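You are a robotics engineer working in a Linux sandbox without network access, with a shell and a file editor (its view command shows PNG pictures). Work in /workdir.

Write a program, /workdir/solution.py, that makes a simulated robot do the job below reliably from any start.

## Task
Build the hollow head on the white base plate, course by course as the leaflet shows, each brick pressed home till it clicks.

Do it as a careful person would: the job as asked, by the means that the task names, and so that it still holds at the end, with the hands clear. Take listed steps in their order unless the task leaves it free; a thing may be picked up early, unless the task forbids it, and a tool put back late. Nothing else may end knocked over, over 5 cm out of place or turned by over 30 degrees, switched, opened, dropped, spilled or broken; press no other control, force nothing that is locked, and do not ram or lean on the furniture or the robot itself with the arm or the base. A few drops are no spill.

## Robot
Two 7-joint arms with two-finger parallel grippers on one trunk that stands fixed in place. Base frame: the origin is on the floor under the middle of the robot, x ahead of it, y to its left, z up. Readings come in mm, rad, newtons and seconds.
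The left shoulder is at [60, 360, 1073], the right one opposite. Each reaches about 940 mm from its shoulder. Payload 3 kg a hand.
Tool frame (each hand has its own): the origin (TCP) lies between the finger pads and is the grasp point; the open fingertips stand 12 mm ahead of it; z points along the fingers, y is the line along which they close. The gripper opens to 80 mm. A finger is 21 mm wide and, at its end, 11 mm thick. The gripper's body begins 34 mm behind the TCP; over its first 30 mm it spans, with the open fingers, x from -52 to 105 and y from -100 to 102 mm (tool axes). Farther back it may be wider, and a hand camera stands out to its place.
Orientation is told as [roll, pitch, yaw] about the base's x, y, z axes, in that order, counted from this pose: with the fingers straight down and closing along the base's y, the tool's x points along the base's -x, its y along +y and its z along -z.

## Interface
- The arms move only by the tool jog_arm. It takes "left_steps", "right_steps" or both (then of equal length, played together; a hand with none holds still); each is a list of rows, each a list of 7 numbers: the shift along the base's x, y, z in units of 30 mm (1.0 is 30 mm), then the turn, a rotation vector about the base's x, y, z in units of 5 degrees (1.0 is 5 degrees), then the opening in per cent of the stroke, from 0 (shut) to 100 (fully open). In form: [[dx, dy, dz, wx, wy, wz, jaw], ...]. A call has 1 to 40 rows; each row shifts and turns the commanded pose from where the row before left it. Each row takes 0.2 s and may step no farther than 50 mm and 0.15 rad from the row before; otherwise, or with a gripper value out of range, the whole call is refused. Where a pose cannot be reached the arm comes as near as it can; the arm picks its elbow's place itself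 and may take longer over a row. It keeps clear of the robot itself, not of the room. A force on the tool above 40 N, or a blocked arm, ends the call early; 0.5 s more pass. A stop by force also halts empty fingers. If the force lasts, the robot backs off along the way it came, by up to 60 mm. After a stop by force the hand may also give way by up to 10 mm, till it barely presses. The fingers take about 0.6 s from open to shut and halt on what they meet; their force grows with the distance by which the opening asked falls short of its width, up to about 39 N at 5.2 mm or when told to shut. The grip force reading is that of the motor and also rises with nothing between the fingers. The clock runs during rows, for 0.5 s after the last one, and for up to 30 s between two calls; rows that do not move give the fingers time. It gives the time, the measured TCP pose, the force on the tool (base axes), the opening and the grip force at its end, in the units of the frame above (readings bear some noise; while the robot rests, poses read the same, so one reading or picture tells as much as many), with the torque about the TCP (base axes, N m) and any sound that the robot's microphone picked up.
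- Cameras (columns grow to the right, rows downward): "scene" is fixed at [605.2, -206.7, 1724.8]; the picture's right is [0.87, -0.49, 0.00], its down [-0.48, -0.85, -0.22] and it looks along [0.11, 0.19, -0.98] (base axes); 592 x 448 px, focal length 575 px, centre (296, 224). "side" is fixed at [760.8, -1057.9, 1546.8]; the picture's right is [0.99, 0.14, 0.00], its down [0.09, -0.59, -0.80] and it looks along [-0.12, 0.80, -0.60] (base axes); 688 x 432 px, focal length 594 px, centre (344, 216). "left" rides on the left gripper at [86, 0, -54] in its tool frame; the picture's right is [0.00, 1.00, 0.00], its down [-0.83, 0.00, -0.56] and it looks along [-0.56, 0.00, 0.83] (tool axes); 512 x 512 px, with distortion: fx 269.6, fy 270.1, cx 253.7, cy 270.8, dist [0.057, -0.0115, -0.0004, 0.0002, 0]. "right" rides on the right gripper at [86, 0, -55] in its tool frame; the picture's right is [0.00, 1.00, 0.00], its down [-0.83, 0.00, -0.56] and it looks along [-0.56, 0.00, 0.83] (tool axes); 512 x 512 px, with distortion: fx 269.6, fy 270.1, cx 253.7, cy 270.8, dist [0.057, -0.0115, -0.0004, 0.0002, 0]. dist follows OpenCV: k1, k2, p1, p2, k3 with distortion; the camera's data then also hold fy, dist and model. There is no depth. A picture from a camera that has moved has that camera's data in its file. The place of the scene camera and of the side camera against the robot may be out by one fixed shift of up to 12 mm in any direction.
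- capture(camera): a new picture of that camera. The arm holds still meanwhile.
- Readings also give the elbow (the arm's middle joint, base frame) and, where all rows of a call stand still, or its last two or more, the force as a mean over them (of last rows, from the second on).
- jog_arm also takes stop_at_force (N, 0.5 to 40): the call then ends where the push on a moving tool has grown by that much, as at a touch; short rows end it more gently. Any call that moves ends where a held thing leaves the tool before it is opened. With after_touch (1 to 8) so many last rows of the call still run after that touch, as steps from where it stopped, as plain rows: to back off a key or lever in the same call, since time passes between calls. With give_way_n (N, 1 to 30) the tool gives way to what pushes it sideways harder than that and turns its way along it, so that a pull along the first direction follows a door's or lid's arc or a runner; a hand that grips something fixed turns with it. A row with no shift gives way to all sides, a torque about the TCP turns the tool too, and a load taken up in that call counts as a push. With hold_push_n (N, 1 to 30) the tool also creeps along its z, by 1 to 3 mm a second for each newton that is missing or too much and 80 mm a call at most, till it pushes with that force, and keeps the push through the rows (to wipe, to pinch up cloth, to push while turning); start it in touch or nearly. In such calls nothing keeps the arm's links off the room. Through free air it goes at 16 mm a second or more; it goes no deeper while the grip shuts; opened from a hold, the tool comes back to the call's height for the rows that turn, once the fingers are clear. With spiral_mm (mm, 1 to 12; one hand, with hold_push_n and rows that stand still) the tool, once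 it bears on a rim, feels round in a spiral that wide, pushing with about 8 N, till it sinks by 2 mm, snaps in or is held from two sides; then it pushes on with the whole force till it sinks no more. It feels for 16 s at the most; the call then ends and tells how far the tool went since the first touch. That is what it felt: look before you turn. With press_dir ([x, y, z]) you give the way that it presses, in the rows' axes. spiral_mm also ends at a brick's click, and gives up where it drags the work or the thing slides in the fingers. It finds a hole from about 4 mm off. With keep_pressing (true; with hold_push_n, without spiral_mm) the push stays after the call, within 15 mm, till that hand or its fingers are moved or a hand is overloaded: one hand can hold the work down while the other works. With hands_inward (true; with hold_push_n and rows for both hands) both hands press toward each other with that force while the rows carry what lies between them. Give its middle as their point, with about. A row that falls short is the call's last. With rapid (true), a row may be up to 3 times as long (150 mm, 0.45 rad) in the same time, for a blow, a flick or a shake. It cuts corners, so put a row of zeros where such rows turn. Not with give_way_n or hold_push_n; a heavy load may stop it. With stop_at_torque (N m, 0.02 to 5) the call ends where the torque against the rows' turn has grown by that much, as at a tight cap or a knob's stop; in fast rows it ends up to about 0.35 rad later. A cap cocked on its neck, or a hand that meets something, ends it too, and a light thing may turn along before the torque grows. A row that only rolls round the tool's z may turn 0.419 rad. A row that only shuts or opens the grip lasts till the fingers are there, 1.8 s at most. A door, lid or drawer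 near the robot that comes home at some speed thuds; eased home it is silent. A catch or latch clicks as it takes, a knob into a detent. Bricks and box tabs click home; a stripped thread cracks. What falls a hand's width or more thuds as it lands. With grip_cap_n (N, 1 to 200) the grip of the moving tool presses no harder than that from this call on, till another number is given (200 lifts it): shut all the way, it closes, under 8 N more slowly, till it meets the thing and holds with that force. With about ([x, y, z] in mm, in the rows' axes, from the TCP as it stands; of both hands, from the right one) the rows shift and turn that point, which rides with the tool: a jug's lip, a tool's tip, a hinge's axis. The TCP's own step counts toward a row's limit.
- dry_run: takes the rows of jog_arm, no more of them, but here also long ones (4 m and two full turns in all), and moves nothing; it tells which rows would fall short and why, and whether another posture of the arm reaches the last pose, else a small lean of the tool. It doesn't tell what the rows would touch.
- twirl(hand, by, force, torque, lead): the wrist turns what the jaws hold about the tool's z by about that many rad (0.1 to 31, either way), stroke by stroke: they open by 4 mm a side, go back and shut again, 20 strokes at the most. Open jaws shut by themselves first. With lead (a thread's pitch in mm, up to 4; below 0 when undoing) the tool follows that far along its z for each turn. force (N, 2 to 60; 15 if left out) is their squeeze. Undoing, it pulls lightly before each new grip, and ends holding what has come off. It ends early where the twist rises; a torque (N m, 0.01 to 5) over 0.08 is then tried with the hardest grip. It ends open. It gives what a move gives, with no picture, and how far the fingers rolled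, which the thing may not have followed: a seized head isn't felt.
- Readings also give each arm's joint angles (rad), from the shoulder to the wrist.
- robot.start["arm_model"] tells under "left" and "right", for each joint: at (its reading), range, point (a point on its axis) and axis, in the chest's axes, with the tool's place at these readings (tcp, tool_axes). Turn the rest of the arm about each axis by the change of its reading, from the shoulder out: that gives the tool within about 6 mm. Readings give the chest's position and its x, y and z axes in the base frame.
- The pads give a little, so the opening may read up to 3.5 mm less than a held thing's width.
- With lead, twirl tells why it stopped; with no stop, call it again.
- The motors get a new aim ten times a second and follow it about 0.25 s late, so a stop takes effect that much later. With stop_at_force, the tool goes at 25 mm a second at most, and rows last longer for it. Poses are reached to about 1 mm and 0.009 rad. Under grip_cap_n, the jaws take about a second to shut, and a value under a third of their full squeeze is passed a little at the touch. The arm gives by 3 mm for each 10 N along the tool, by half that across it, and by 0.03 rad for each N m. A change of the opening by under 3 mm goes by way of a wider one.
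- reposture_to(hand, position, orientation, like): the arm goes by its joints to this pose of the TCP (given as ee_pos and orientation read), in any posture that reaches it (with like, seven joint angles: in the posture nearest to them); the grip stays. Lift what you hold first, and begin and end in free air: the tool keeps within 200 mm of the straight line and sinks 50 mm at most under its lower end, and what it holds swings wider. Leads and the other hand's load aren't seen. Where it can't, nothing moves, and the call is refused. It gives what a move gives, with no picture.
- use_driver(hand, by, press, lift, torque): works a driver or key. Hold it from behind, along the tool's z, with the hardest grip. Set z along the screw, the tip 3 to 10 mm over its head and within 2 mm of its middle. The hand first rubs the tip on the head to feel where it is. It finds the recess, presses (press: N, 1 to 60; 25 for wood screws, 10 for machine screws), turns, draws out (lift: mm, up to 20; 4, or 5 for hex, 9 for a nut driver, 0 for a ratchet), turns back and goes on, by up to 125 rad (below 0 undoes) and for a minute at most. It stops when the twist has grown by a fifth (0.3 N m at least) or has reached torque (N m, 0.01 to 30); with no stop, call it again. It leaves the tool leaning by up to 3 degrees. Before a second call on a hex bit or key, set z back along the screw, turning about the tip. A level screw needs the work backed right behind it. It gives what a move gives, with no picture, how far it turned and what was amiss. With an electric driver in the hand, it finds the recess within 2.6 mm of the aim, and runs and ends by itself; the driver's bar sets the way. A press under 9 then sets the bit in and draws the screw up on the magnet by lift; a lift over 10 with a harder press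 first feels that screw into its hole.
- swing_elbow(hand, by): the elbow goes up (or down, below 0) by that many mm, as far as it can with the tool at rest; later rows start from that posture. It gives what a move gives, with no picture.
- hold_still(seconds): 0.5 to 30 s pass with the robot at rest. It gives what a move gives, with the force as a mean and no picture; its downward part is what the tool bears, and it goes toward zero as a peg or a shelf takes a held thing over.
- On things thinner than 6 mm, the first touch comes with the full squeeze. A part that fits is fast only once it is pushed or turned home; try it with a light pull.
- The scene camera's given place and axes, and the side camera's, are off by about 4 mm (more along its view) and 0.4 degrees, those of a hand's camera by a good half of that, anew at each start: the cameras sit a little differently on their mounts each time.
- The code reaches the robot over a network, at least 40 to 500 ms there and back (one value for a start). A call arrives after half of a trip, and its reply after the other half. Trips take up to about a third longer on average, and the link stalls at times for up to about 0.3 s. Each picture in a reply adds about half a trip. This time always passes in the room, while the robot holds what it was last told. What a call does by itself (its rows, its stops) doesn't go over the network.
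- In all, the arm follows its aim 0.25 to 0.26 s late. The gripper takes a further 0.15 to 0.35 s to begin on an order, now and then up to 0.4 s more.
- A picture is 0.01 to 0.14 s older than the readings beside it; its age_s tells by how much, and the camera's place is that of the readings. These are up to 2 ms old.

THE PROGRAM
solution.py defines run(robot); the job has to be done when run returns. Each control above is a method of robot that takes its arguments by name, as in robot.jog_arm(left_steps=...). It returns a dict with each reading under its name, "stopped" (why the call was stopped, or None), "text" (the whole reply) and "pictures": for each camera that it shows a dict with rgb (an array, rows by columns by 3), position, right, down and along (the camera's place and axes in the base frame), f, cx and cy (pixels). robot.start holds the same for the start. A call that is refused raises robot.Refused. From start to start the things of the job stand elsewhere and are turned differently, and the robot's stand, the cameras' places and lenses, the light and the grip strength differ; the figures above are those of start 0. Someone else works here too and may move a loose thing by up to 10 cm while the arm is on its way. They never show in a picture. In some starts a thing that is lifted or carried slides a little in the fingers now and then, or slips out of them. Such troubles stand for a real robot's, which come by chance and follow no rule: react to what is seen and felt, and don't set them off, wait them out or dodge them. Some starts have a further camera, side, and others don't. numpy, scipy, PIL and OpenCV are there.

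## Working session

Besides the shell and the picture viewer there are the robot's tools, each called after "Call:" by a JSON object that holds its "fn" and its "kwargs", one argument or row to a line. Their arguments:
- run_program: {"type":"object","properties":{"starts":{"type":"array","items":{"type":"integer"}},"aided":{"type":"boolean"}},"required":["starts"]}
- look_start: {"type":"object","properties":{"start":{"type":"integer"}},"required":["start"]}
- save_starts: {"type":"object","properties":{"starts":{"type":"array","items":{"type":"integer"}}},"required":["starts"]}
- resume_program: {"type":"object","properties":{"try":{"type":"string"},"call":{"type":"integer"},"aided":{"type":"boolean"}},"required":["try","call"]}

Start 0 reads:
t: 0.0
left_ee_pos: [539.2, 152.3, 1022.2]
left_orientation: [0.0, 0.0, 0.0]
left_ft_force: [0.2, -0.2, 0.3]
left_ft_torque: [0.02, 0.01, 0.01]
left_opening: 80.0
left_grip_force: 0.0
left_joint angles: [0.302, -0.021, 0.106, 2.225, 0.002, 0.935, 0.407]
left_elbow: [132.0, 328.0, 1392.9]
right_ee_pos: [461.2, -297.8, 1020.4]
right_orientation: [0.0, 0.0, 0.0]
right_ft_force: [-0.9, 0.3, -0.7]
right_ft_torque: [-0.01, -0.01, 0.0]
right_opening: 80.1
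right_grip_force: 0.0
right_joint angles: [0.072, -0.368, 0.082, 2.597, 0.037, 0.913, 0.126]
right_elbow: [23.4, -358.1, 1397.6]
chest position: [0.0, -0.0, 1072.9]
chest axes: [[1.0, 0.0, 0.0], [0.0, 1.0, 0.0], [0.0, 0.0, 1.0]]
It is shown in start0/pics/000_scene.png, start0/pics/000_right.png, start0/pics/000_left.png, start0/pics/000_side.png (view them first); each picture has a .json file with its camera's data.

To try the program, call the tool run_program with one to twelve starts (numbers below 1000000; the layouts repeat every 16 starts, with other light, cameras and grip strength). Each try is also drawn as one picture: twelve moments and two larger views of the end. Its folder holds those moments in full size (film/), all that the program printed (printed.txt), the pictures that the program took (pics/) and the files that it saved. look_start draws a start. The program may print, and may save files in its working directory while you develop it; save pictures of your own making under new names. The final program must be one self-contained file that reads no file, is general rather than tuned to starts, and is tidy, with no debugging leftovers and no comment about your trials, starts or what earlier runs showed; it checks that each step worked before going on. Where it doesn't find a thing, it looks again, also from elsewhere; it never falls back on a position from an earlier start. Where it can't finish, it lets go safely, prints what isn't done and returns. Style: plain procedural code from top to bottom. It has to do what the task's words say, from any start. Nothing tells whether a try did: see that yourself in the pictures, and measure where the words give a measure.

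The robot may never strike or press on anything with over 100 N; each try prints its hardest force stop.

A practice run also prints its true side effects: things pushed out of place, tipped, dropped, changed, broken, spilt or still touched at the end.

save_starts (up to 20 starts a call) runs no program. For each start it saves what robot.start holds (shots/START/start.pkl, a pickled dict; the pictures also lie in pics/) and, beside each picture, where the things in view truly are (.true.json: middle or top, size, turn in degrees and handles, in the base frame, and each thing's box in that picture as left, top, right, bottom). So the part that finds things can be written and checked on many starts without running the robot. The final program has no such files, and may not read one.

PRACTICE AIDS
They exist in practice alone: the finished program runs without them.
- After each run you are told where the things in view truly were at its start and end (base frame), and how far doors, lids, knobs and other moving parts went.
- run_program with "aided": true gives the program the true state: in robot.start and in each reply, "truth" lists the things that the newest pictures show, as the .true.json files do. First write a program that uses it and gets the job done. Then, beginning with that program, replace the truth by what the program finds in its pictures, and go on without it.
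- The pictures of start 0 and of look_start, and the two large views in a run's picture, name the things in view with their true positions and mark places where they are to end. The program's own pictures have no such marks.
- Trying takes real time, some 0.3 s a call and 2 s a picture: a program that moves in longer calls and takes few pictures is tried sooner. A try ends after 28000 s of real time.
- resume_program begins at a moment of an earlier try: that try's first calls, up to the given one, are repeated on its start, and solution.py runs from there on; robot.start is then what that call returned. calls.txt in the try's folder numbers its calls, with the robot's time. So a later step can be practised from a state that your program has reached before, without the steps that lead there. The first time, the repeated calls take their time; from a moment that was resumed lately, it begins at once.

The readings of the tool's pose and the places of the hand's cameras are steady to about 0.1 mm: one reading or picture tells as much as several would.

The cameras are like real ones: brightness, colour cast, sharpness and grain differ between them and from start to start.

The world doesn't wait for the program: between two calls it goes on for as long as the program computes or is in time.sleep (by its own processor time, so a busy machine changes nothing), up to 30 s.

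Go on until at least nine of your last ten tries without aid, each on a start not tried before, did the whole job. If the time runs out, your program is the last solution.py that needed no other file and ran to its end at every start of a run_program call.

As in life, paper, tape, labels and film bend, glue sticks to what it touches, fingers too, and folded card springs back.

```bash
cd /workdir; ls -laR . | head -100; nproc; python3 -c "import numpy, scipy, cv2, PIL; print(numpy.__version__, scipy.__version__, cv2.__version__, PIL.__version__)"; python3 --version
```

```text
.:
total 16
drwxr-xr-x  4 agent agent 4096 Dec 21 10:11 .
drwxr-xr-x 22 root  root  4096 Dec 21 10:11 ..
drwxr-xr-x  2 agent agent 4096 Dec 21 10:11 pics
drwxr-xr-x  3 agent agent 4096 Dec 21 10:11 start0

./pics:
total 8
drwxr-xr-x 2 agent agent 4096 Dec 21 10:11 .
drwxr-xr-x 4 agent agent 4096 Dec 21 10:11 ..

./start0:
total 12
drwxr-xr-x 3 agent agent 4096 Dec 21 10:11 .
drwxr-xr-x 4 agent agent 4096 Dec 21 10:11 ..
drwxr-xr-x 2 agent agent 4096 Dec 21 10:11 pics

./start0/pics:
total 1616
drwxr-xr-x 2 agent agent   4096 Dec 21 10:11 .
drwxr-xr-x 3 agent agent   4096 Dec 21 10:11 ..
-rw-r--r-- 1 agent agent    273 Jan  1  1970 000_left.json
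-rw-r--r-- 1 agent agent 361686 Jan  1  1970 000_left.png
-rw-r--r-- 1 agent agent    271 Jan  1  1970 000_right.json
-rw-r--r-- 1 agent agent 378560 Jan  1  1970 000_right.png
-rw-r--r-- 1 agent agent    193 Jan  1  1970 000_scene.json
-rw-r--r-- 1 agent agent 417472 Jan  1  1970 000_scene.png
-rw-r--r-- 1 agent agent    196 Jan  1  1970 000_side.json
-rw-r--r-- 1 agent agent 464628 Jan  1  1970 000_side.png
2
2.3.5 1.16.1 4.12.0 12.3.0
Python 3.13.15
```

View /workdir/start0/pics/000_scene.png

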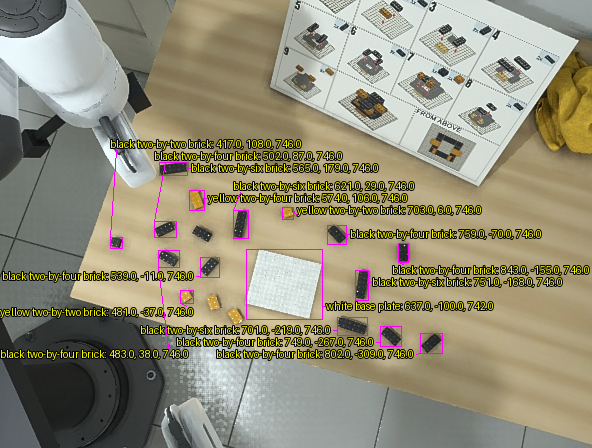

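View /workdir/start0/pics/000_right.png

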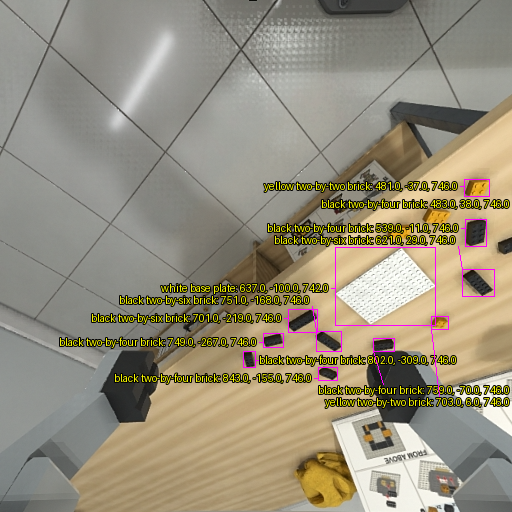

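View /workdir/start0/pics/000_left.png

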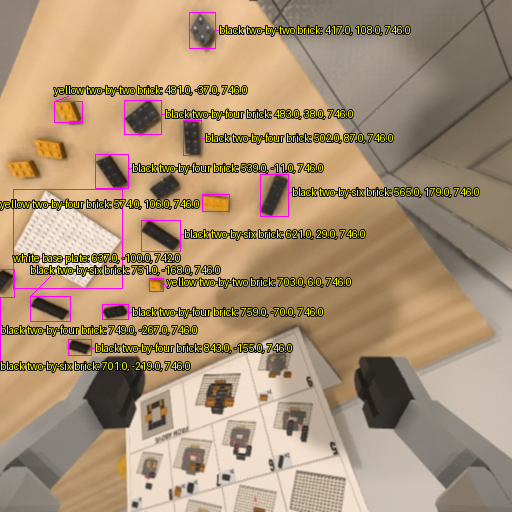

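View /workdir/start0/pics/000_side.png

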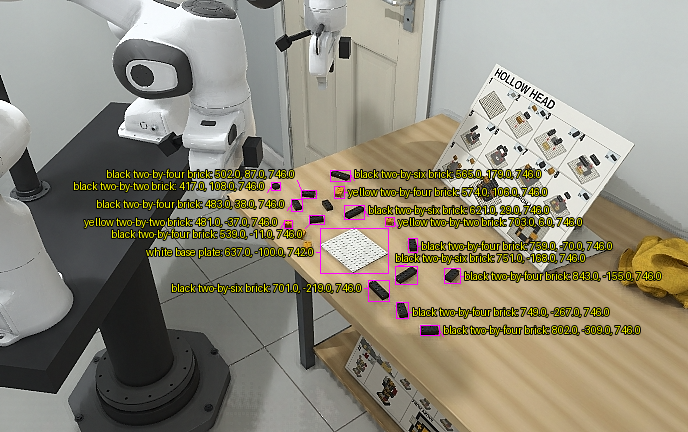

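Call:
{"fn": "save_starts", "kwargs": {
  "starts": [0,1,2,3,4,5,6,7,8,9,10,11,12,13,14,15]
}}

```text
shots/0: start.pkl, pics/000_scene.true.json, pics/000_right.true.json, pics/000_left.true.json, pics/000_side.true.json
shots/1: start.pkl, pics/000_scene.true.json, pics/000_right.true.json, pics/000_left.true.json, pics/000_side.true.json
shots/2: start.pkl, pics/000_scene.true.json, pics/000_right.true.json, pics/000_left.true.json, pics/000_side.true.json
shots/3: start.pkl, pics/000_scene.true.json, pics/000_right.true.json, pics/000_left.true.json, pics/000_side.true.json
shots/4: start.pkl, pics/000_scene.true.json, pics/000_right.true.json, pics/000_left.true.json, pics/000_side.true.json
shots/5: start.pkl, pics/000_scene.true.json, pics/000_right.true.json, pics/000_left.true.json, pics/000_side.true.json
shots/6: start.pkl, pics/000_scene.true.json, pics/000_right.true.json, pics/000_left.true.json, pics/000_side.true.json
shots/7: start.pkl, pics/000_scene.true.json, pics/000_right.true.json, pics/000_left.true.json, pics/000_side.true.json
shots/8: start.pkl, pics/000_scene.true.json, pics/000_right.true.json, pics/000_left.true.json, pics/000_side.true.json
shots/9: start.pkl, pics/000_scene.true.json, pics/000_right.true.json, pics/000_left.true.json, pics/000_side.true.json
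shots/10: start.pkl, pics/000_scene.true.json, pics/000_right.true.json, pics/000_left.true.json, pics/000_side.true.json
shots/11: start.pkl, pics/000_scene.true.json, pics/000_right.true.json, pics/000_left.true.json, pics/000_side.true.json
shots/12: start.pkl, pics/000_scene.true.json, pics/000_right.true.json, pics/000_left.true.json, pics/000_side.true.json
shots/13: start.pkl, pics/000_scene.true.json, pics/000_right.true.json, pics/000_left.true.json, pics/000_side.true.json
shots/14: start.pkl, pics/000_scene.true.json, pics/000_right.true.json, pics/000_left.true.json, pics/000_side.true.json
shots/15: start.pkl, pics/000_scene.true.json, pics/000_right.true.json, pics/000_left.true.json, pics/000_side.true.json
```

```bash
cd /workdir; cat start0/pics/*.json
```

```text
{"position": [452.8, 152.5, 1076.9], "right": [-0.0006, 1.0, -0.0006], "down": [0.8279, 0.0008, 0.5608], "along": [0.5608, -0.0002, -0.8279], "f": 269.6, "cx": 253.7, "cy": 270.8, "fy": 270.1, "dist": [0.057, -0.0115, -0.0004, 0.0002, 0], "model": "radial", "age_s": 0.093}{"position": [374.7, -298.2, 1074.8], "right": [-0.0003, 1.0, -0.001], "down": [0.828, 0.0008, 0.5608], "along": [0.5608, -0.0007, -0.828], "f": 269.6, "cx": 253.7, "cy": 270.8, "fy": 270.1, "dist": [0.057, -0.0115, -0.0004, 0.0002, 0], "model": "radial", "age_s": 0.087}{"position": [605.2, -206.7, 1724.8], "right": [0.8709, -0.4915, 0.0], "down": [-0.4797, -0.85, -0.2176], "along": [0.107, 0.1896, -0.976], "f": 574.6, "cx": 296.0, "cy": 224.0, "age_s": 0.099}{"position": [760.8, -1057.9, 1546.8], "right": [0.9896, 0.1438, 0.0], "down": [0.0856, -0.5894, -0.8033], "along": [-0.1155, 0.795, -0.5956], "f": 593.5, "cx": 344.0, "cy": 216.0, "age_s": 0.101}
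```

```bash
cd /workdir; ls shots/0 shots/0/pics; cat shots/0/pics/000_scene.true.json; python3 -c "
import pickle
d=pickle.load(open('shots/0/start.pkl','rb'))
for k,v in d.items():
    if k=='pictures':
        for c,p in v.items(): print(c,{a:(b if a!='rgb' else b.shape) for a,b in p.items()})
    else: print(k,':',v)
"
```

```text
shots/0:
pics
start.pkl

shots/0/pics:
000_left.json
000_left.png
000_left.true.json
000_right.json
000_right.png
000_right.true.json
000_scene.json
000_scene.png
000_scene.true.json
000_side.json
000_side.png
000_side.true.json
{"time_s": 0.0, "things": [{"name": "white base plate", "centre": [637.0, -100.0, 742.0], "size": [112.0, 96.0, 5.0], "yaw": -43.0, "tilt": 0, "foot_top_z": [740.0, 745.0], "box": [246, 249, 322, 319]}, {"name": "black two-by-four brick", "centre": [749.0, -267.0, 746.0], "size": [32.0, 16.0, 11.0], "yaw": 108.0, "tilt": 0, "foot_top_z": [740.0, 751.0], "box": [380, 326, 401, 346]}, {"name": "yellow two-by-four brick", "centre": [574.0, 106.0, 746.0], "size": [32.0, 16.0, 11.0], "yaw": -97.0, "tilt": 0, "foot_top_z": [740.0, 751.0], "box": [189, 190, 204, 210]}, {"name": "black two-by-four brick", "centre": [802.0, -309.0, 746.0], "size": [32.0, 16.0, 11.0], "yaw": 10.0, "tilt": 0, "foot_top_z": [740.0, 751.0], "box": [420, 333, 442, 353]}, {"name": "black two-by-four brick", "centre": [843.0, -155.0, 746.0], "size": [32.0, 16.0, 11.0], "yaw": -121.0, "tilt": 0, "foot_top_z": [740.0, 751.0], "box": [398, 243, 408, 262]}, {"name": "black two-by-six brick", "centre": [621.0, 29.0, 746.0], "size": [48.0, 16.0, 11.0], "yaw": 50.0, "tilt": 0, "foot_top_z": [740.0, 751.0], "box": [233, 210, 248, 238]}, {"name": "black two-by-six brick", "centre": [751.0, -168.0, 746.0], "size": [48.0, 16.0, 11.0], "yaw": 50.0, "tilt": 0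, "foot_top_z": [740.0, 751.0], "box": [355, 270, 368, 300]}, {"name": "black two-by-six brick", "centre": [565.0, 179.0, 746.0], "size": [48.0, 16.0, 11.0], "yaw": -21.0, "tilt": 0, "foot_top_z": [740.0, 751.0], "box": [159, 162, 187, 175]}, {"name": "black two-by-six brick", "centre": [701.0, -219.0, 746.0], "size": [48.0, 16.0, 11.0], "yaw": -48.0, "tilt": 0, "foot_top_z": [740.0, 751.0], "box": [337, 317, 367, 335]}, {"name": "black two-by-four brick", "centre": [759.0, -70.0, 746.0], "size": [32.0, 16.0, 11.0], "yaw": 102.0, "tilt": 0, "foot_top_z": [740.0, 751.0], "box": [327, 225, 346, 244]}, {"name": "black two-by-four brick", "centre": [539.0, -11.0, 746.0], "size": [32.0, 16.0, 11.0], "yaw": -159.0, "tilt": 0, "foot_top_z": [740.0, 751.0], "box": [200, 257, 219, 277]}, {"name": "black two-by-four brick", "centre": [502.0, 87.0, 746.0], "size": [32.0, 16.0, 11.0], "yaw": -3.0, "tilt": 0, "foot_top_z": [740.0, 751.0], "box": [154, 221, 176, 237]}, {"name": "yellow two-by-two brick", "centre": [481.0, -37.0, 746.0], "size": [16.0, 16.0, 11.0], "yaw": -175.0, "tilt": 0, "foot_top_z": [740.0, 751.0], "box": [180, 290, 193, 303]}, {"name": "black two-by-two brick", "centre": [417.0, 108.0, 746.0], "size": [16.0, 16.0, 11.0], "yaw": 137.0, "tilt": 0, "foot_top_z": [740.0, 751.0], "box": [110, 237, 122, 248]}, {"name": "yellow two-by-two brick", "centre": [703.0, 6.0, 746.0], "size": [16.0, 16.0, 11.0], "yaw": 82.0, "tilt": 0, "foot_top_z": [740.0, 751.0], "box": [282, 207, 293, 219]}, {"name": "black two-by-four brick", "centre": [483.0, 38.0, 746.0], "size": [32.0, 16.0, 11.0], "yaw": -59.0, "tilt": 0, "foot_top_z": [740.0, 751.0], "box": [158, 250, 179, 267]}]}stopped : None
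text : t: 0.0
left_ee_pos: [539.2, 152.3, 1022.2]
left_orientation: [0.0, 0.0, 0.0]
left_ft_force: [0.2, -0.2, 0.3]
left_ft_torque: [0.02, 0.01, 0.01]
left_opening: 80.0
left_grip_force: 0.0
left_joint angles: [0.302, -0.021, 0.106, 2.225, 0.002, 0.935, 0.407]
left_elbow: [132.0, 328.0, 1392.9]
right_ee_pos: [461.2, -297.8, 1020.4]
right_orientation: [0.0, 0.0, 0.0]
right_ft_force: [-0.9, 0.3, -0.7]
right_ft_torque: [-0.01, -0.01, 0.0]
right_opening: 80.1
right_grip_force: 0.0
right_joint angles: [0.072, -0.368, 0.082, 2.597, 0.037, 0.913, 0.126]
right_elbow: [23.4, -358.1, 1397.6]
chest position: [0.0, -0.0, 1072.9]
chest axes: [[1.0, 0.0, 0.0], [0.0, 1.0, 0.0], [0.0, 0.0, 1.0]]
t : 0.0
left_ee_pos : [539.2, 152.3, 1022.2]
left_orientation : [0.0, 0.0, 0.0]
left_ft_force : [0.2, -0.2, 0.3]
left_ft_torque : [0.02, 0.01, 0.01]
left_opening : 80.0
left_grip_force : 0.0
left_joint angles : [0.302, -0.021, 0.106, 2.225, 0.002, 0.935, 0.407]
left_elbow : [132.0, 328.0, 1392.9]
right_ee_pos : [461.2, -297.8, 1020.4]
right_orientation : [0.0, 0.0, 0.0]
right_ft_force : [-0.9, 0.3, -0.7]
right_ft_torque : [-0.01, -0.01, 0.0]
right_opening : 80.1
right_grip_force : 0.0
right_joint angles : [0.072, -0.368, 0.082, 2.597, 0.037, 0.913, 0.126]
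right_elbow : [23.4, -358.1, 1397.6]
chest position : [0.0, -0.0, 1072.9]
chest axes : [[1.0, 0.0, 0.0], [0.0, 1.0, 0.0], [0.0, 0.0, 1.0]]
scene {'position': array([ 605.2, -206.7, 1724.8]), 'right': array([ 0.8709, -0.4915,  0.    ]), 'down': array([-0.4797, -0.85  , -0.2176]), 'along': array([ 0.107 ,  0.1896, -0.976 ]), 'f': 574.6, 'cx': 296.0, 'cy': 224.0, 'age_s': 0.099, 'rgb': (448, 592, 3)}
right {'position': array([ 374.7, -298.2, 1074.8]), 'right': array([-3.e-04,  1.e+00, -1.e-03]), 'down': array([8.280e-01, 8.000e-04, 5.608e-01]), 'along': array([ 5.608e-01, -7.000e-04, -8.280e-01]), 'f': 269.6, 'cx': 253.7, 'cy': 270.8, 'fy': 270.1, 'dist': array([ 0.057 , -0.0115, -0.0004,  0.0002,  0.    ]), 'model': 'radial', 'age_s': 0.087, 'rgb': (512, 512, 3)}
left {'position': array([ 452.8,  152.5, 1076.9]), 'right': array([-6.e-04,  1.e+00, -6.e-04]), 'down': array([8.279e-01, 8.000e-04, 5.608e-01]), 'along': array([ 5.608e-01, -2.000e-04, -8.279e-01]), 'f': 269.6, 'cx': 253.7, 'cy': 270.8, 'fy': 270.1, 'dist': array([ 0.057 , -0.0115, -0.0004,  0.0002,  0.    ]), 'model': 'radial', 'age_s': 0.093, 'rgb': (512, 512, 3)}
side {'position': array([  760.8, -1057.9,  1546.8]), 'right': array([0.9896, 0.1438, 0.    ]), 'down': array([ 0.0856, -0.5894, -0.8033]), 'along': array([-0.1155,  0.795 , -0.5956]), 'f': 593.5, 'cx': 344.0, 'cy': 216.0, 'age_s': 0.101, 'rgb': (432, 688, 3)}
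arm_model : {'left': {'at': [0.30159, -0.02025, 0.10664, 2.22582, 0.00262, 0.93585, 0.40666], 'range': [[-2.86234, 2.86234], [-1.72788, 1.72788], [-2.86234, 2.86234], [0.10472, 3.03687], [-2.86234, 2.86234], [-0.57596, 3.12414], [-3.64774, 2.07694]], 'point': [[60.0, 360.0, 0.0], [60.0, 360.0, 0.0], [53.9, 361.9, 315.9], [129.6, 329.2, 317.6], [458.4, 187.3, 156.3], [458.4, 187.3, 156.3], [539.3, 152.5, 49.3]], 'axis': [[0.0, 0.0, -1.0], [0.297, 0.9549, 0.0], [0.0193, -0.006, -0.9998], [0.3969, 0.9178, 0.0021], [-0.7395, 0.3184, 0.5931], [0.3955, 0.9185, 0.0001], [0.0, -0.0001, 1.0]], 'slides': [False, False, False, False, False, False, False], 'tcp': [539.3, 152.5, -50.7], 'tool_axes': [[-1.0, 0.0, 0.0], [0.0, 1.0, 0.0001], [0.0, 0.0001, -1.0]]}, 'right': {'at': [0.07103, -0.36757, 0.08203, 2.59653, 0.03718, 0.91193, 0.12479], 'range': [[-2.86234, 2.86234], [-1.72788, 1.72788], [-2.86234, 2.86234], [0.10472, 3.03687], [-2.86234, 2.86234], [-0.57596, 3.12414], [-3.64774, 2.07694]], 'point': [[60.0, -360.0, 0.0], [60.0, -360.0, 0.0], [-53.3, -368.1, 294.9], [22.8, -355.9, 324.4], [373.7, -308.7, 154.5], [373.7, -308.7, 154.5], [461.0, -297.8, 47.5]], 'axis': [[0.0, 0.0, 1.0], [-0.071, 0.9975, 0.0], [-0.3585, -0.0255, 0.9332], [-0.1471, 0.9887, -0.0295], [0.7845, 0.0985, -0.6123], [-0.1246, 0.9922, 0.0], [-0.0001, 0.0, -1.0]], 'slides': [False, False, False, False, False, False, False], 'tcp': [461.0, -297.8, -52.5], 'tool_axes': [[-1.0, 0.0, 0.0001], [0.0, 1.0, 0.0], [-0.0001, 0.0, -1.0]]}}
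```

```bash
cd /workdir; mkdir -p view; python3 -c "
import cv2, numpy as np
for cam in ['scene','side']:
  for g in range(2):
    ims=[]
    for s in range(g*8,g*8+8):
        im=cv2.imread(f'shots/{s}/pics/000_{cam}.png')
        print(s,cam,im.shape)
        im=cv2.resize(im,(592,448))
        cv2.putText(im,str(s),(5,25),0,1,(0,0,255),2)
        ims.append(im)
    ims.append(ims[0]*0)
    cv2.imwrite(f'view/all_{cam}{g}.png',np.vstack([np.hstack(ims[i*3:i*3+3]) for i in range(3)]))
"
```

```text
0 scene (448, 592, 3)
1 scene (448, 592, 3)
2 scene (448, 592, 3)
3 scene (448, 592, 3)
4 scene (448, 592, 3)
5 scene (448, 592, 3)
6 scene (448, 592, 3)
7 scene (448, 592, 3)
8 scene (448, 592, 3)
9 scene (448, 592, 3)
10 scene (448, 592, 3)
11 scene (448, 592, 3)
12 scene (448, 592, 3)
13 scene (448, 592, 3)
14 scene (448, 592, 3)
15 scene (448, 592, 3)
0 side (432, 688, 3)
1 side (432, 688, 3)
2 side (432, 688, 3)
3 side (432, 688, 3)
4 side (432, 688, 3)
5 side (432, 688, 3)
6 side (432, 688, 3)
7 side (432, 688, 3)
8 side (432, 688, 3)
9 side (432, 688, 3)
10 side (432, 688, 3)
11 side (432, 688, 3)
12 side (432, 688, 3)
13 side (432, 688, 3)
14 side (432, 688, 3)
15 side (432, 688, 3)
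```

View /workdir/view/all_scene0.png

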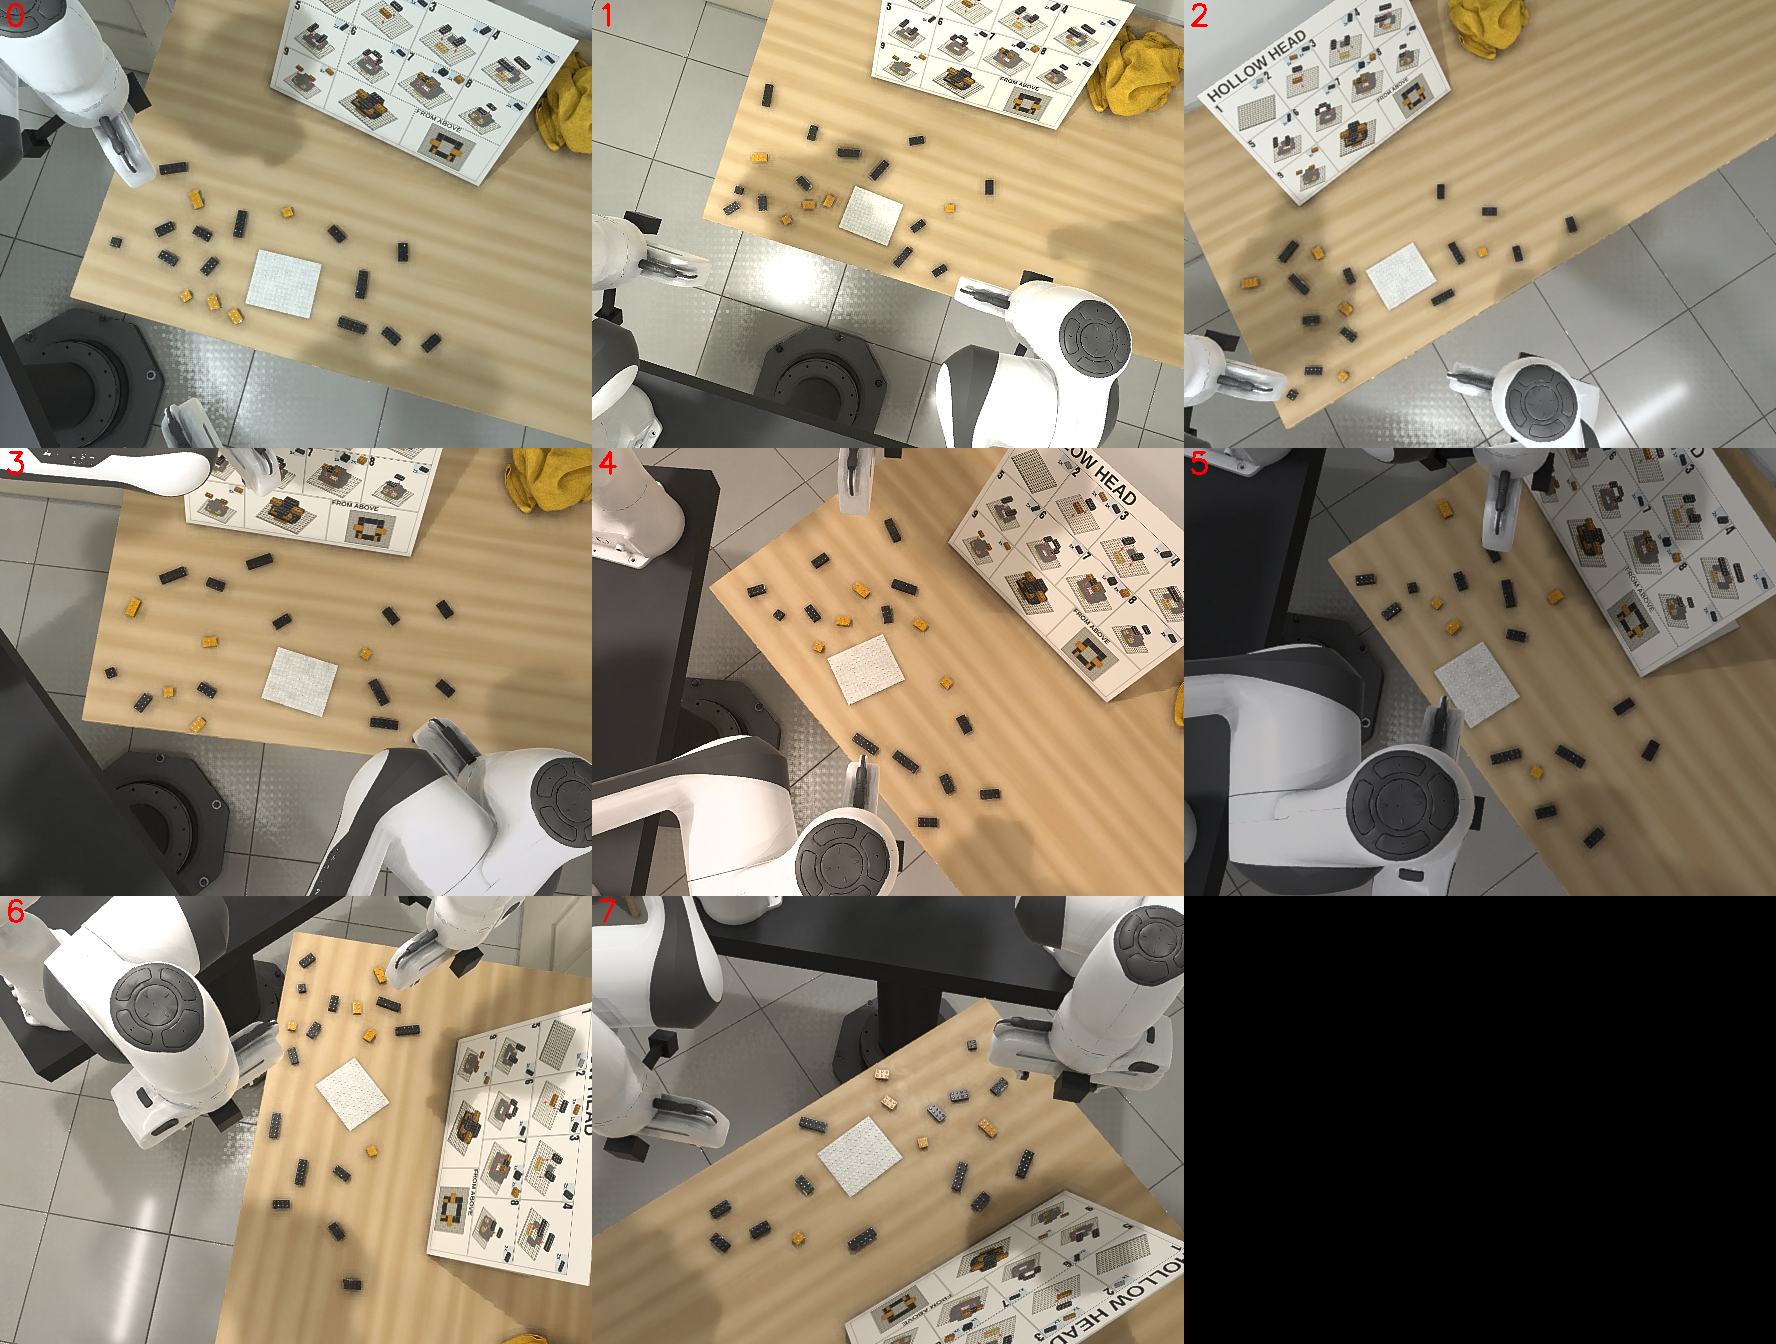

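View /workdir/view/all_scene1.png

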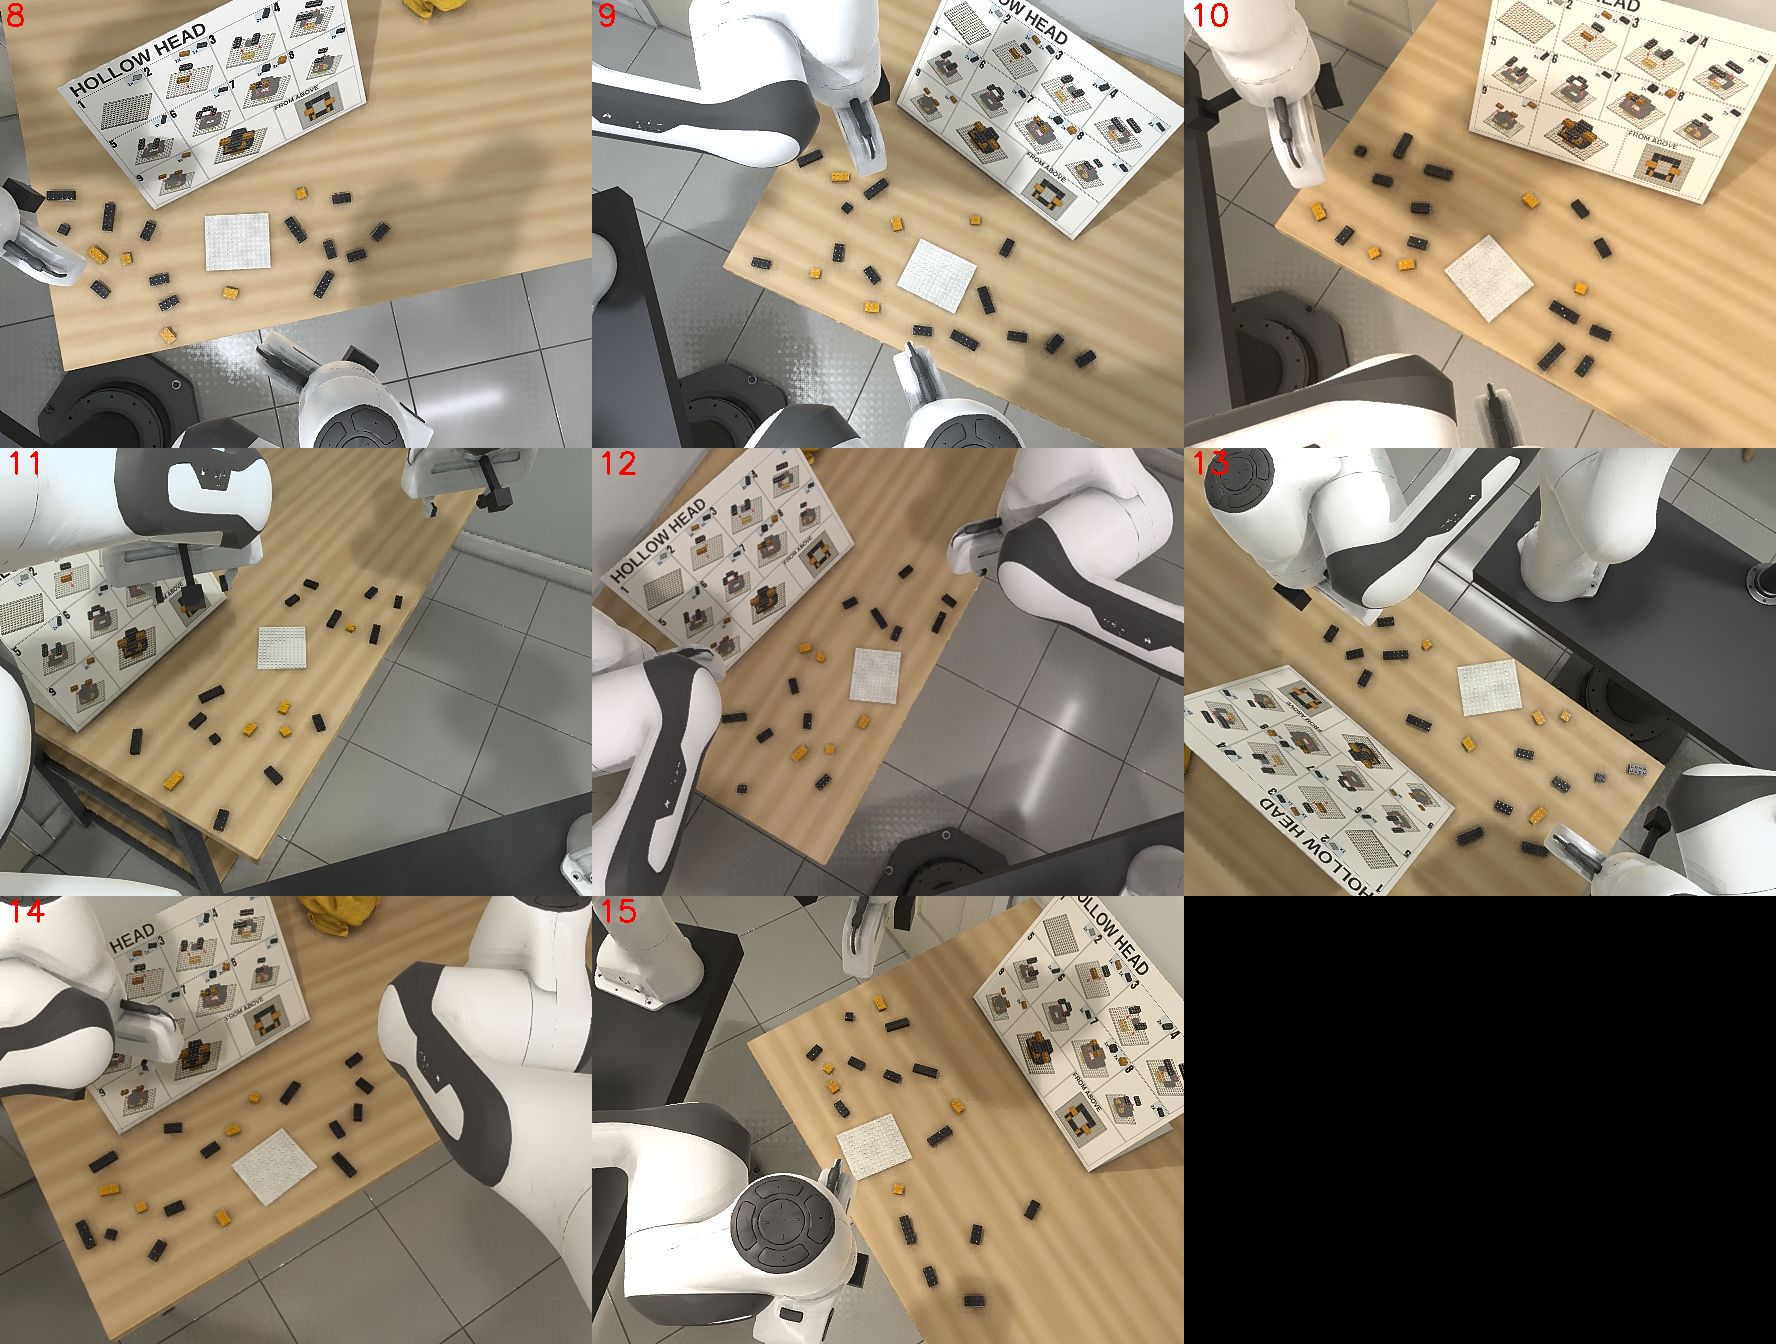

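```bash
cd /workdir; python3 -c "
import json,glob,collections,pickle
for s in range(16):
    T={}
    for f in glob.glob(f'shots/{s}/pics/*.true.json'):
        for t in json.load(open(f))['things']:
            T[(t['name'],tuple(t['centre']))]=t
    c=collections.Counter(k[0] for k in T)
    d=pickle.load(open(f'shots/{s}/start.pkl','rb'))
    print(s,dict(c))
    for k,t in T.items():
        if 'brick' not in k[0]: print('    ',t)
    xs=[k[1] for k in T if 'brick' in k[0]]
    print('    x',min(x[0] for x in xs),max(x[0] for x in xs),'y',min(x[1] for x in xs),max(x[1] for x in xs),'z',set(x[2] for x in xs), d['left_ee_pos'],d['right_ee_pos'],d['chest position'],d['left_orientation'])
"
```

```text
0 {'white base plate': 1, 'black two-by-four brick': 7, 'yellow two-by-four brick': 1, 'black two-by-six brick': 4, 'yellow two-by-two brick': 2, 'black two-by-two brick': 1}
     {'name': 'white base plate', 'centre': [637.0, -100.0, 742.0], 'size': [112.0, 96.0, 5.0], 'yaw': -43.0, 'tilt': 0, 'foot_top_z': [740.0, 745.0], 'box': [13, 189, 122, 288]}
    x 417.0 843.0 y -309.0 179.0 z {746.0} [539.2, 152.3, 1022.2] [461.2, -297.8, 1020.4] [0.0, -0.0, 1072.9] [0.0, 0.0, 0.0]
1 {'white base plate': 1, 'black two-by-four brick': 7, 'yellow two-by-four brick': 1, 'black two-by-six brick': 4, 'yellow two-by-two brick': 2, 'black two-by-two brick': 1}
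     {'name': 'white base plate', 'centre': [624.0, -20.0, 742.0], 'size': [112.0, 96.0, 5.0], 'yaw': -94.0, 'tilt': 0, 'foot_top_z': [740.0, 745.0], 'box': [45, 236, 132, 289]}
    x 556.0 810.0 y -246.0 274.0 z {746.0} [461.5, 250.0, 1074.8] [544.6, -286.3, 1042.3] [0.0, -0.0, 1073.0] [0.0, 0.0, 0.0]
2 {'white base plate': 1, 'black two-by-four brick': 7, 'yellow two-by-four brick': 1, 'black two-by-six brick': 4, 'yellow two-by-two brick': 2, 'black two-by-two brick': 1}
     {'name': 'white base plate', 'centre': [676.0, 111.0, 742.0], 'size': [112.0, 96.0, 5.0], 'yaw': -44.0, 'tilt': 0, 'foot_top_z': [740.0, 745.0], 'box': [107, 292, 199, 360]}
    x 403.0 871.0 y -205.0 403.0 z {746.0} [444.2, 270.1, 990.5] [519.3, -154.9, 997.3] [-0.0, -0.0, 1072.8] [0.0, 0.0, 0.0]
3 {'white base plate': 1, 'black two-by-four brick': 7, 'yellow two-by-four brick': 1, 'black two-by-six brick': 4, 'yellow two-by-two brick': 2, 'black two-by-two brick': 1}
     {'name': 'white base plate', 'centre': [541.0, -14.0, 742.0], 'size': [112.0, 96.0, 5.0], 'yaw': -56.0, 'tilt': 0, 'foot_top_z': [740.0, 745.0], 'box': [-22, 23, 30, 131]}
    x 288.0 829.0 y -226.0 283.0 z {746.0} [634.7, 268.2, 1004.4] [589.6, -286.9, 1003.8] [0.0, -0.1, 1072.9] [0.0, 0.0, 0.0]
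4 {'white base plate': 1, 'black two-by-four brick': 7, 'yellow two-by-four brick': 1, 'black two-by-six brick': 4, 'yellow two-by-two brick': 2, 'black two-by-two brick': 1}
     {'name': 'white base plate', 'centre': [512.0, 103.0, 742.0], 'size': [112.0, 96.0, 5.0], 'yaw': 30.0, 'tilt': 0, 'foot_top_z': [740.0, 745.0], 'box': [42, 105, 163, 223]}
    x 341.0 744.0 y -157.0 386.0 z {746.0} [501.9, 297.5, 1063.3] [541.1, -198.8, 997.5] [-0.0, 0.1, 1072.9] [0.0, 0.0, 0.0]
5 {'white base plate': 1, 'black two-by-four brick': 7, 'yellow two-by-four brick': 1, 'black two-by-six brick': 4, 'yellow two-by-two brick': 2, 'black two-by-two brick': 1}
     {'name': 'white base plate', 'centre': [524.0, -45.0, 742.0], 'size': [112.0, 96.0, 5.0], 'yaw': -48.0, 'tilt': 0, 'foot_top_z': [740.0, 745.0], 'box': [-20, 85, 129, 235]}
    x 363.0 816.0 y -257.0 256.0 z {746.0} [533.7, 163.9, 989.5] [513.0, -244.6, 1033.5] [0.1, 0.1, 1073.1] [0.0, 0.0, 0.0]
6 {'white base plate': 1, 'black two-by-four brick': 7, 'yellow two-by-four brick': 1, 'black two-by-six brick': 4, 'yellow two-by-two brick': 2, 'black two-by-two brick': 1}
     {'name': 'white base plate', 'centre': [552.0, -12.0, 742.0], 'size': [112.0, 96.0, 5.0], 'yaw': 1.0, 'tilt': 0, 'foot_top_z': [740.0, 745.0], 'box': [33, 183, 153, 273]}
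    x 316.0 837.0 y -246.0 182.0 z {746.0} [491.7, 165.4, 974.4] [506.6, -244.1, 1072.9] [-0.2, -0.1, 1073.0] [0.0, 0.0, 0.0]
7 {'white base plate': 1, 'black two-by-four brick': 7, 'yellow two-by-four brick': 1, 'black two-by-six brick': 4, 'yellow two-by-two brick': 2, 'black two-by-two brick': 1}
     {'name': 'white base plate', 'centre': [552.0, 0.0, 742.0], 'size': [112.0, 96.0, 5.0], 'yaw': 139.0, 'tilt': 0, 'foot_top_z': [740.0, 745.0], 'box': [-14, 190, 102, 297]}
    x 308.0 738.0 y -207.0 278.0 z {746.0} [462.3, 262.2, 985.8] [633.4, -231.2, 986.7] [0.2, 0.0, 1073.0] [0.0, 0.0, 0.0]
8 {'white base plate': 1, 'black two-by-four brick': 7, 'yellow two-by-four brick': 1, 'black two-by-six brick': 4, 'yellow two-by-two brick': 2, 'black two-by-two brick': 1}
     {'name': 'white base plate', 'centre': [654.0, -65.0, 742.0], 'size': [112.0, 96.0, 5.0], 'yaw': -54.0, 'tilt': 0, 'foot_top_z': [740.0, 745.0], 'box': [77, 210, 179, 293]}
    x 501.0 816.0 y -265.0 241.0 z {746.0} [528.3, 125.7, 1042.9] [579.0, -293.9, 1050.0] [0.2, -0.2, 1073.0] [0.0, 0.0, 0.0]
9 {'white base plate': 1, 'black two-by-four brick': 7, 'yellow two-by-four brick': 1, 'black two-by-six brick': 4, 'yellow two-by-two brick': 2, 'black two-by-two brick': 1}
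     {'name': 'white base plate', 'centre': [659.0, 127.0, 742.0], 'size': [112.0, 96.0, 5.0], 'yaw': -47.0, 'tilt': 0, 'foot_top_z': [740.0, 745.0], 'box': [79, 172, 181, 267]}
    x 458.0 841.0 y -94.0 419.0 z {746.0} [579.9, 307.8, 1056.3] [543.1, -101.8, 1060.5] [-0.1, 0.1, 1072.9] [0.0, 0.0, 0.0]
10 {'white base plate': 1, 'black two-by-four brick': 7, 'yellow two-by-four brick': 1, 'black two-by-six brick': 4, 'yellow two-by-two brick': 2, 'black two-by-two brick': 1}
     {'name': 'white base plate', 'centre': [591.0, -85.0, 742.0], 'size': [112.0, 96.0, 5.0], 'yaw': -66.0, 'tilt': 0, 'foot_top_z': [740.0, 745.0], 'box': [126, 238, 212, 302]}
    x 347.0 785.0 y -262.0 195.0 z {746.0} [406.5, 58.2, 1076.7] [528.6, -388.7, 1014.5] [-0.0, -0.2, 1072.9] [0.0, 0.0, 0.0]
11 {'white base plate': 1, 'black two-by-four brick': 7, 'yellow two-by-four brick': 1, 'black two-by-six brick': 4, 'yellow two-by-two brick': 2, 'black two-by-two brick': 1}
     {'name': 'white base plate', 'centre': [602.0, 28.0, 742.0], 'size': [112.0, 96.0, 5.0], 'yaw': 165.0, 'tilt': 0, 'foot_top_z': [740.0, 745.0], 'box': [116, 209, 187, 286]}
    x 327.0 766.0 y -249.0 330.0 z {746.0} [480.8, 181.5, 1046.4] [562.2, -259.2, 1049.9] [-0.0, -0.1, 1073.1] [0.0, 0.0, 0.0]
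12 {'white base plate': 1, 'black two-by-four brick': 7, 'yellow two-by-four brick': 1, 'black two-by-six brick': 4, 'yellow two-by-two brick': 2, 'black two-by-two brick': 1}
     {'name': 'white base plate', 'centre': [599.0, 47.0, 742.0], 'size': [112.0, 96.0, 5.0], 'yaw': -22.0, 'tilt': 0, 'foot_top_z': [740.0, 745.0], 'box': [-18, 127, 52, 232]}
    x 450.0 808.0 y -152.0 425.0 z {746.0} [575.5, 358.7, 1041.9] [622.8, -176.7, 1073.6] [0.1, 0.2, 1072.9] [0.0, 0.0, 0.0]
13 {'white base plate': 1, 'black two-by-four brick': 7, 'yellow two-by-four brick': 1, 'black two-by-six brick': 4, 'yellow two-by-two brick': 2, 'black two-by-two brick': 1}
     {'name': 'white base plate', 'centre': [336.0, -324.0, 742.0], 'size': [112.0, 96.0, 5.0], 'yaw': 135.0, 'tilt': 0, 'foot_top_z': [740.0, 745.0]}
    x 295.0 576.0 y -635.0 -59.0 z {746.0} [484.6, -25.6, 977.4] [397.5, -574.1, 1022.0] [-0.1, -0.1, 1073.0] [0.0, 0.0, 0.0]
14 {'white base plate': 1, 'black two-by-four brick': 7, 'yellow two-by-four brick': 1, 'black two-by-six brick': 4, 'yellow two-by-two brick': 2, 'black two-by-two brick': 1}
     {'name': 'white base plate', 'centre': [561.0, -38.0, 742.0], 'size': [112.0, 96.0, 5.0], 'yaw': -38.0, 'tilt': 0, 'foot_top_z': [740.0, 745.0], 'box': [-2, 85, 127, 231]}
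    x 376.0 802.0 y -161.0 248.0 z {746.0} [563.9, 174.0, 1006.1] [620.4, -275.8, 1041.5] [-0.1, -0.0, 1073.0] [0.0, 0.0, 0.0]
15 {'white base plate': 1, 'black two-by-four brick': 7, 'yellow two-by-four brick': 1, 'black two-by-six brick': 4, 'yellow two-by-two brick': 2, 'black two-by-two brick': 1}
     {'name': 'white base plate', 'centre': [570.0, 83.0, 742.0], 'size': [112.0, 96.0, 5.0], 'yaw': 36.0, 'tilt': 0, 'foot_top_z': [740.0, 745.0], 'box': [46, 129, 164, 241]}
    x 446.0 868.0 y -141.0 387.0 z {746.0} [529.3, 283.6, 1061.0] [575.6, -166.7, 1013.6] [0.0, -0.0, 1072.8] [0.0, 0.0, 0.0]
```

Call:
{"fn": "look_start", "kwargs": {
  "start": 8
}}

```text
t: 0.0
left_ee_pos: [528.3, 125.7, 1042.9]
left_orientation: [0.0, 0.0, 0.0]
left_ft_force: [0.0, -0.4, 0.0]
left_ft_torque: [0.0, 0.0, 0.0]
left_opening: 80.0
left_grip_force: 0.1
left_joint angles: [0.361, -0.042, 0.103, 2.194, 0.005, 0.99, 0.461]
left_elbow: [122.0, 328.7, 1394.9]
right_ee_pos: [579.0, -293.9, 1050.0]
right_orientation: [0.0, 0.0, 0.0]
right_ft_force: [0.8, 0.5, -0.1]
right_ft_torque: [0.0, 0.01, 0.02]
right_opening: 80.1
right_grip_force: 0.0
right_joint angles: [0.093, -0.051, 0.033, 2.185, 0.002, 1.007, 0.126]
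right_elbow: [127.0, -350.2, 1391.9]
chest position: [0.2, -0.2, 1073.0]
chest axes: [[1.0, 0.0, 0.0], [0.0, 1.0, 0.0], [0.0, 0.0, 1.0]]
pictures: runs/002_start8/pics/000_scene.png, runs/002_start8/pics/000_right.png, runs/002_start8/pics/000_left.png, runs/002_start8/pics/000_side.png
```

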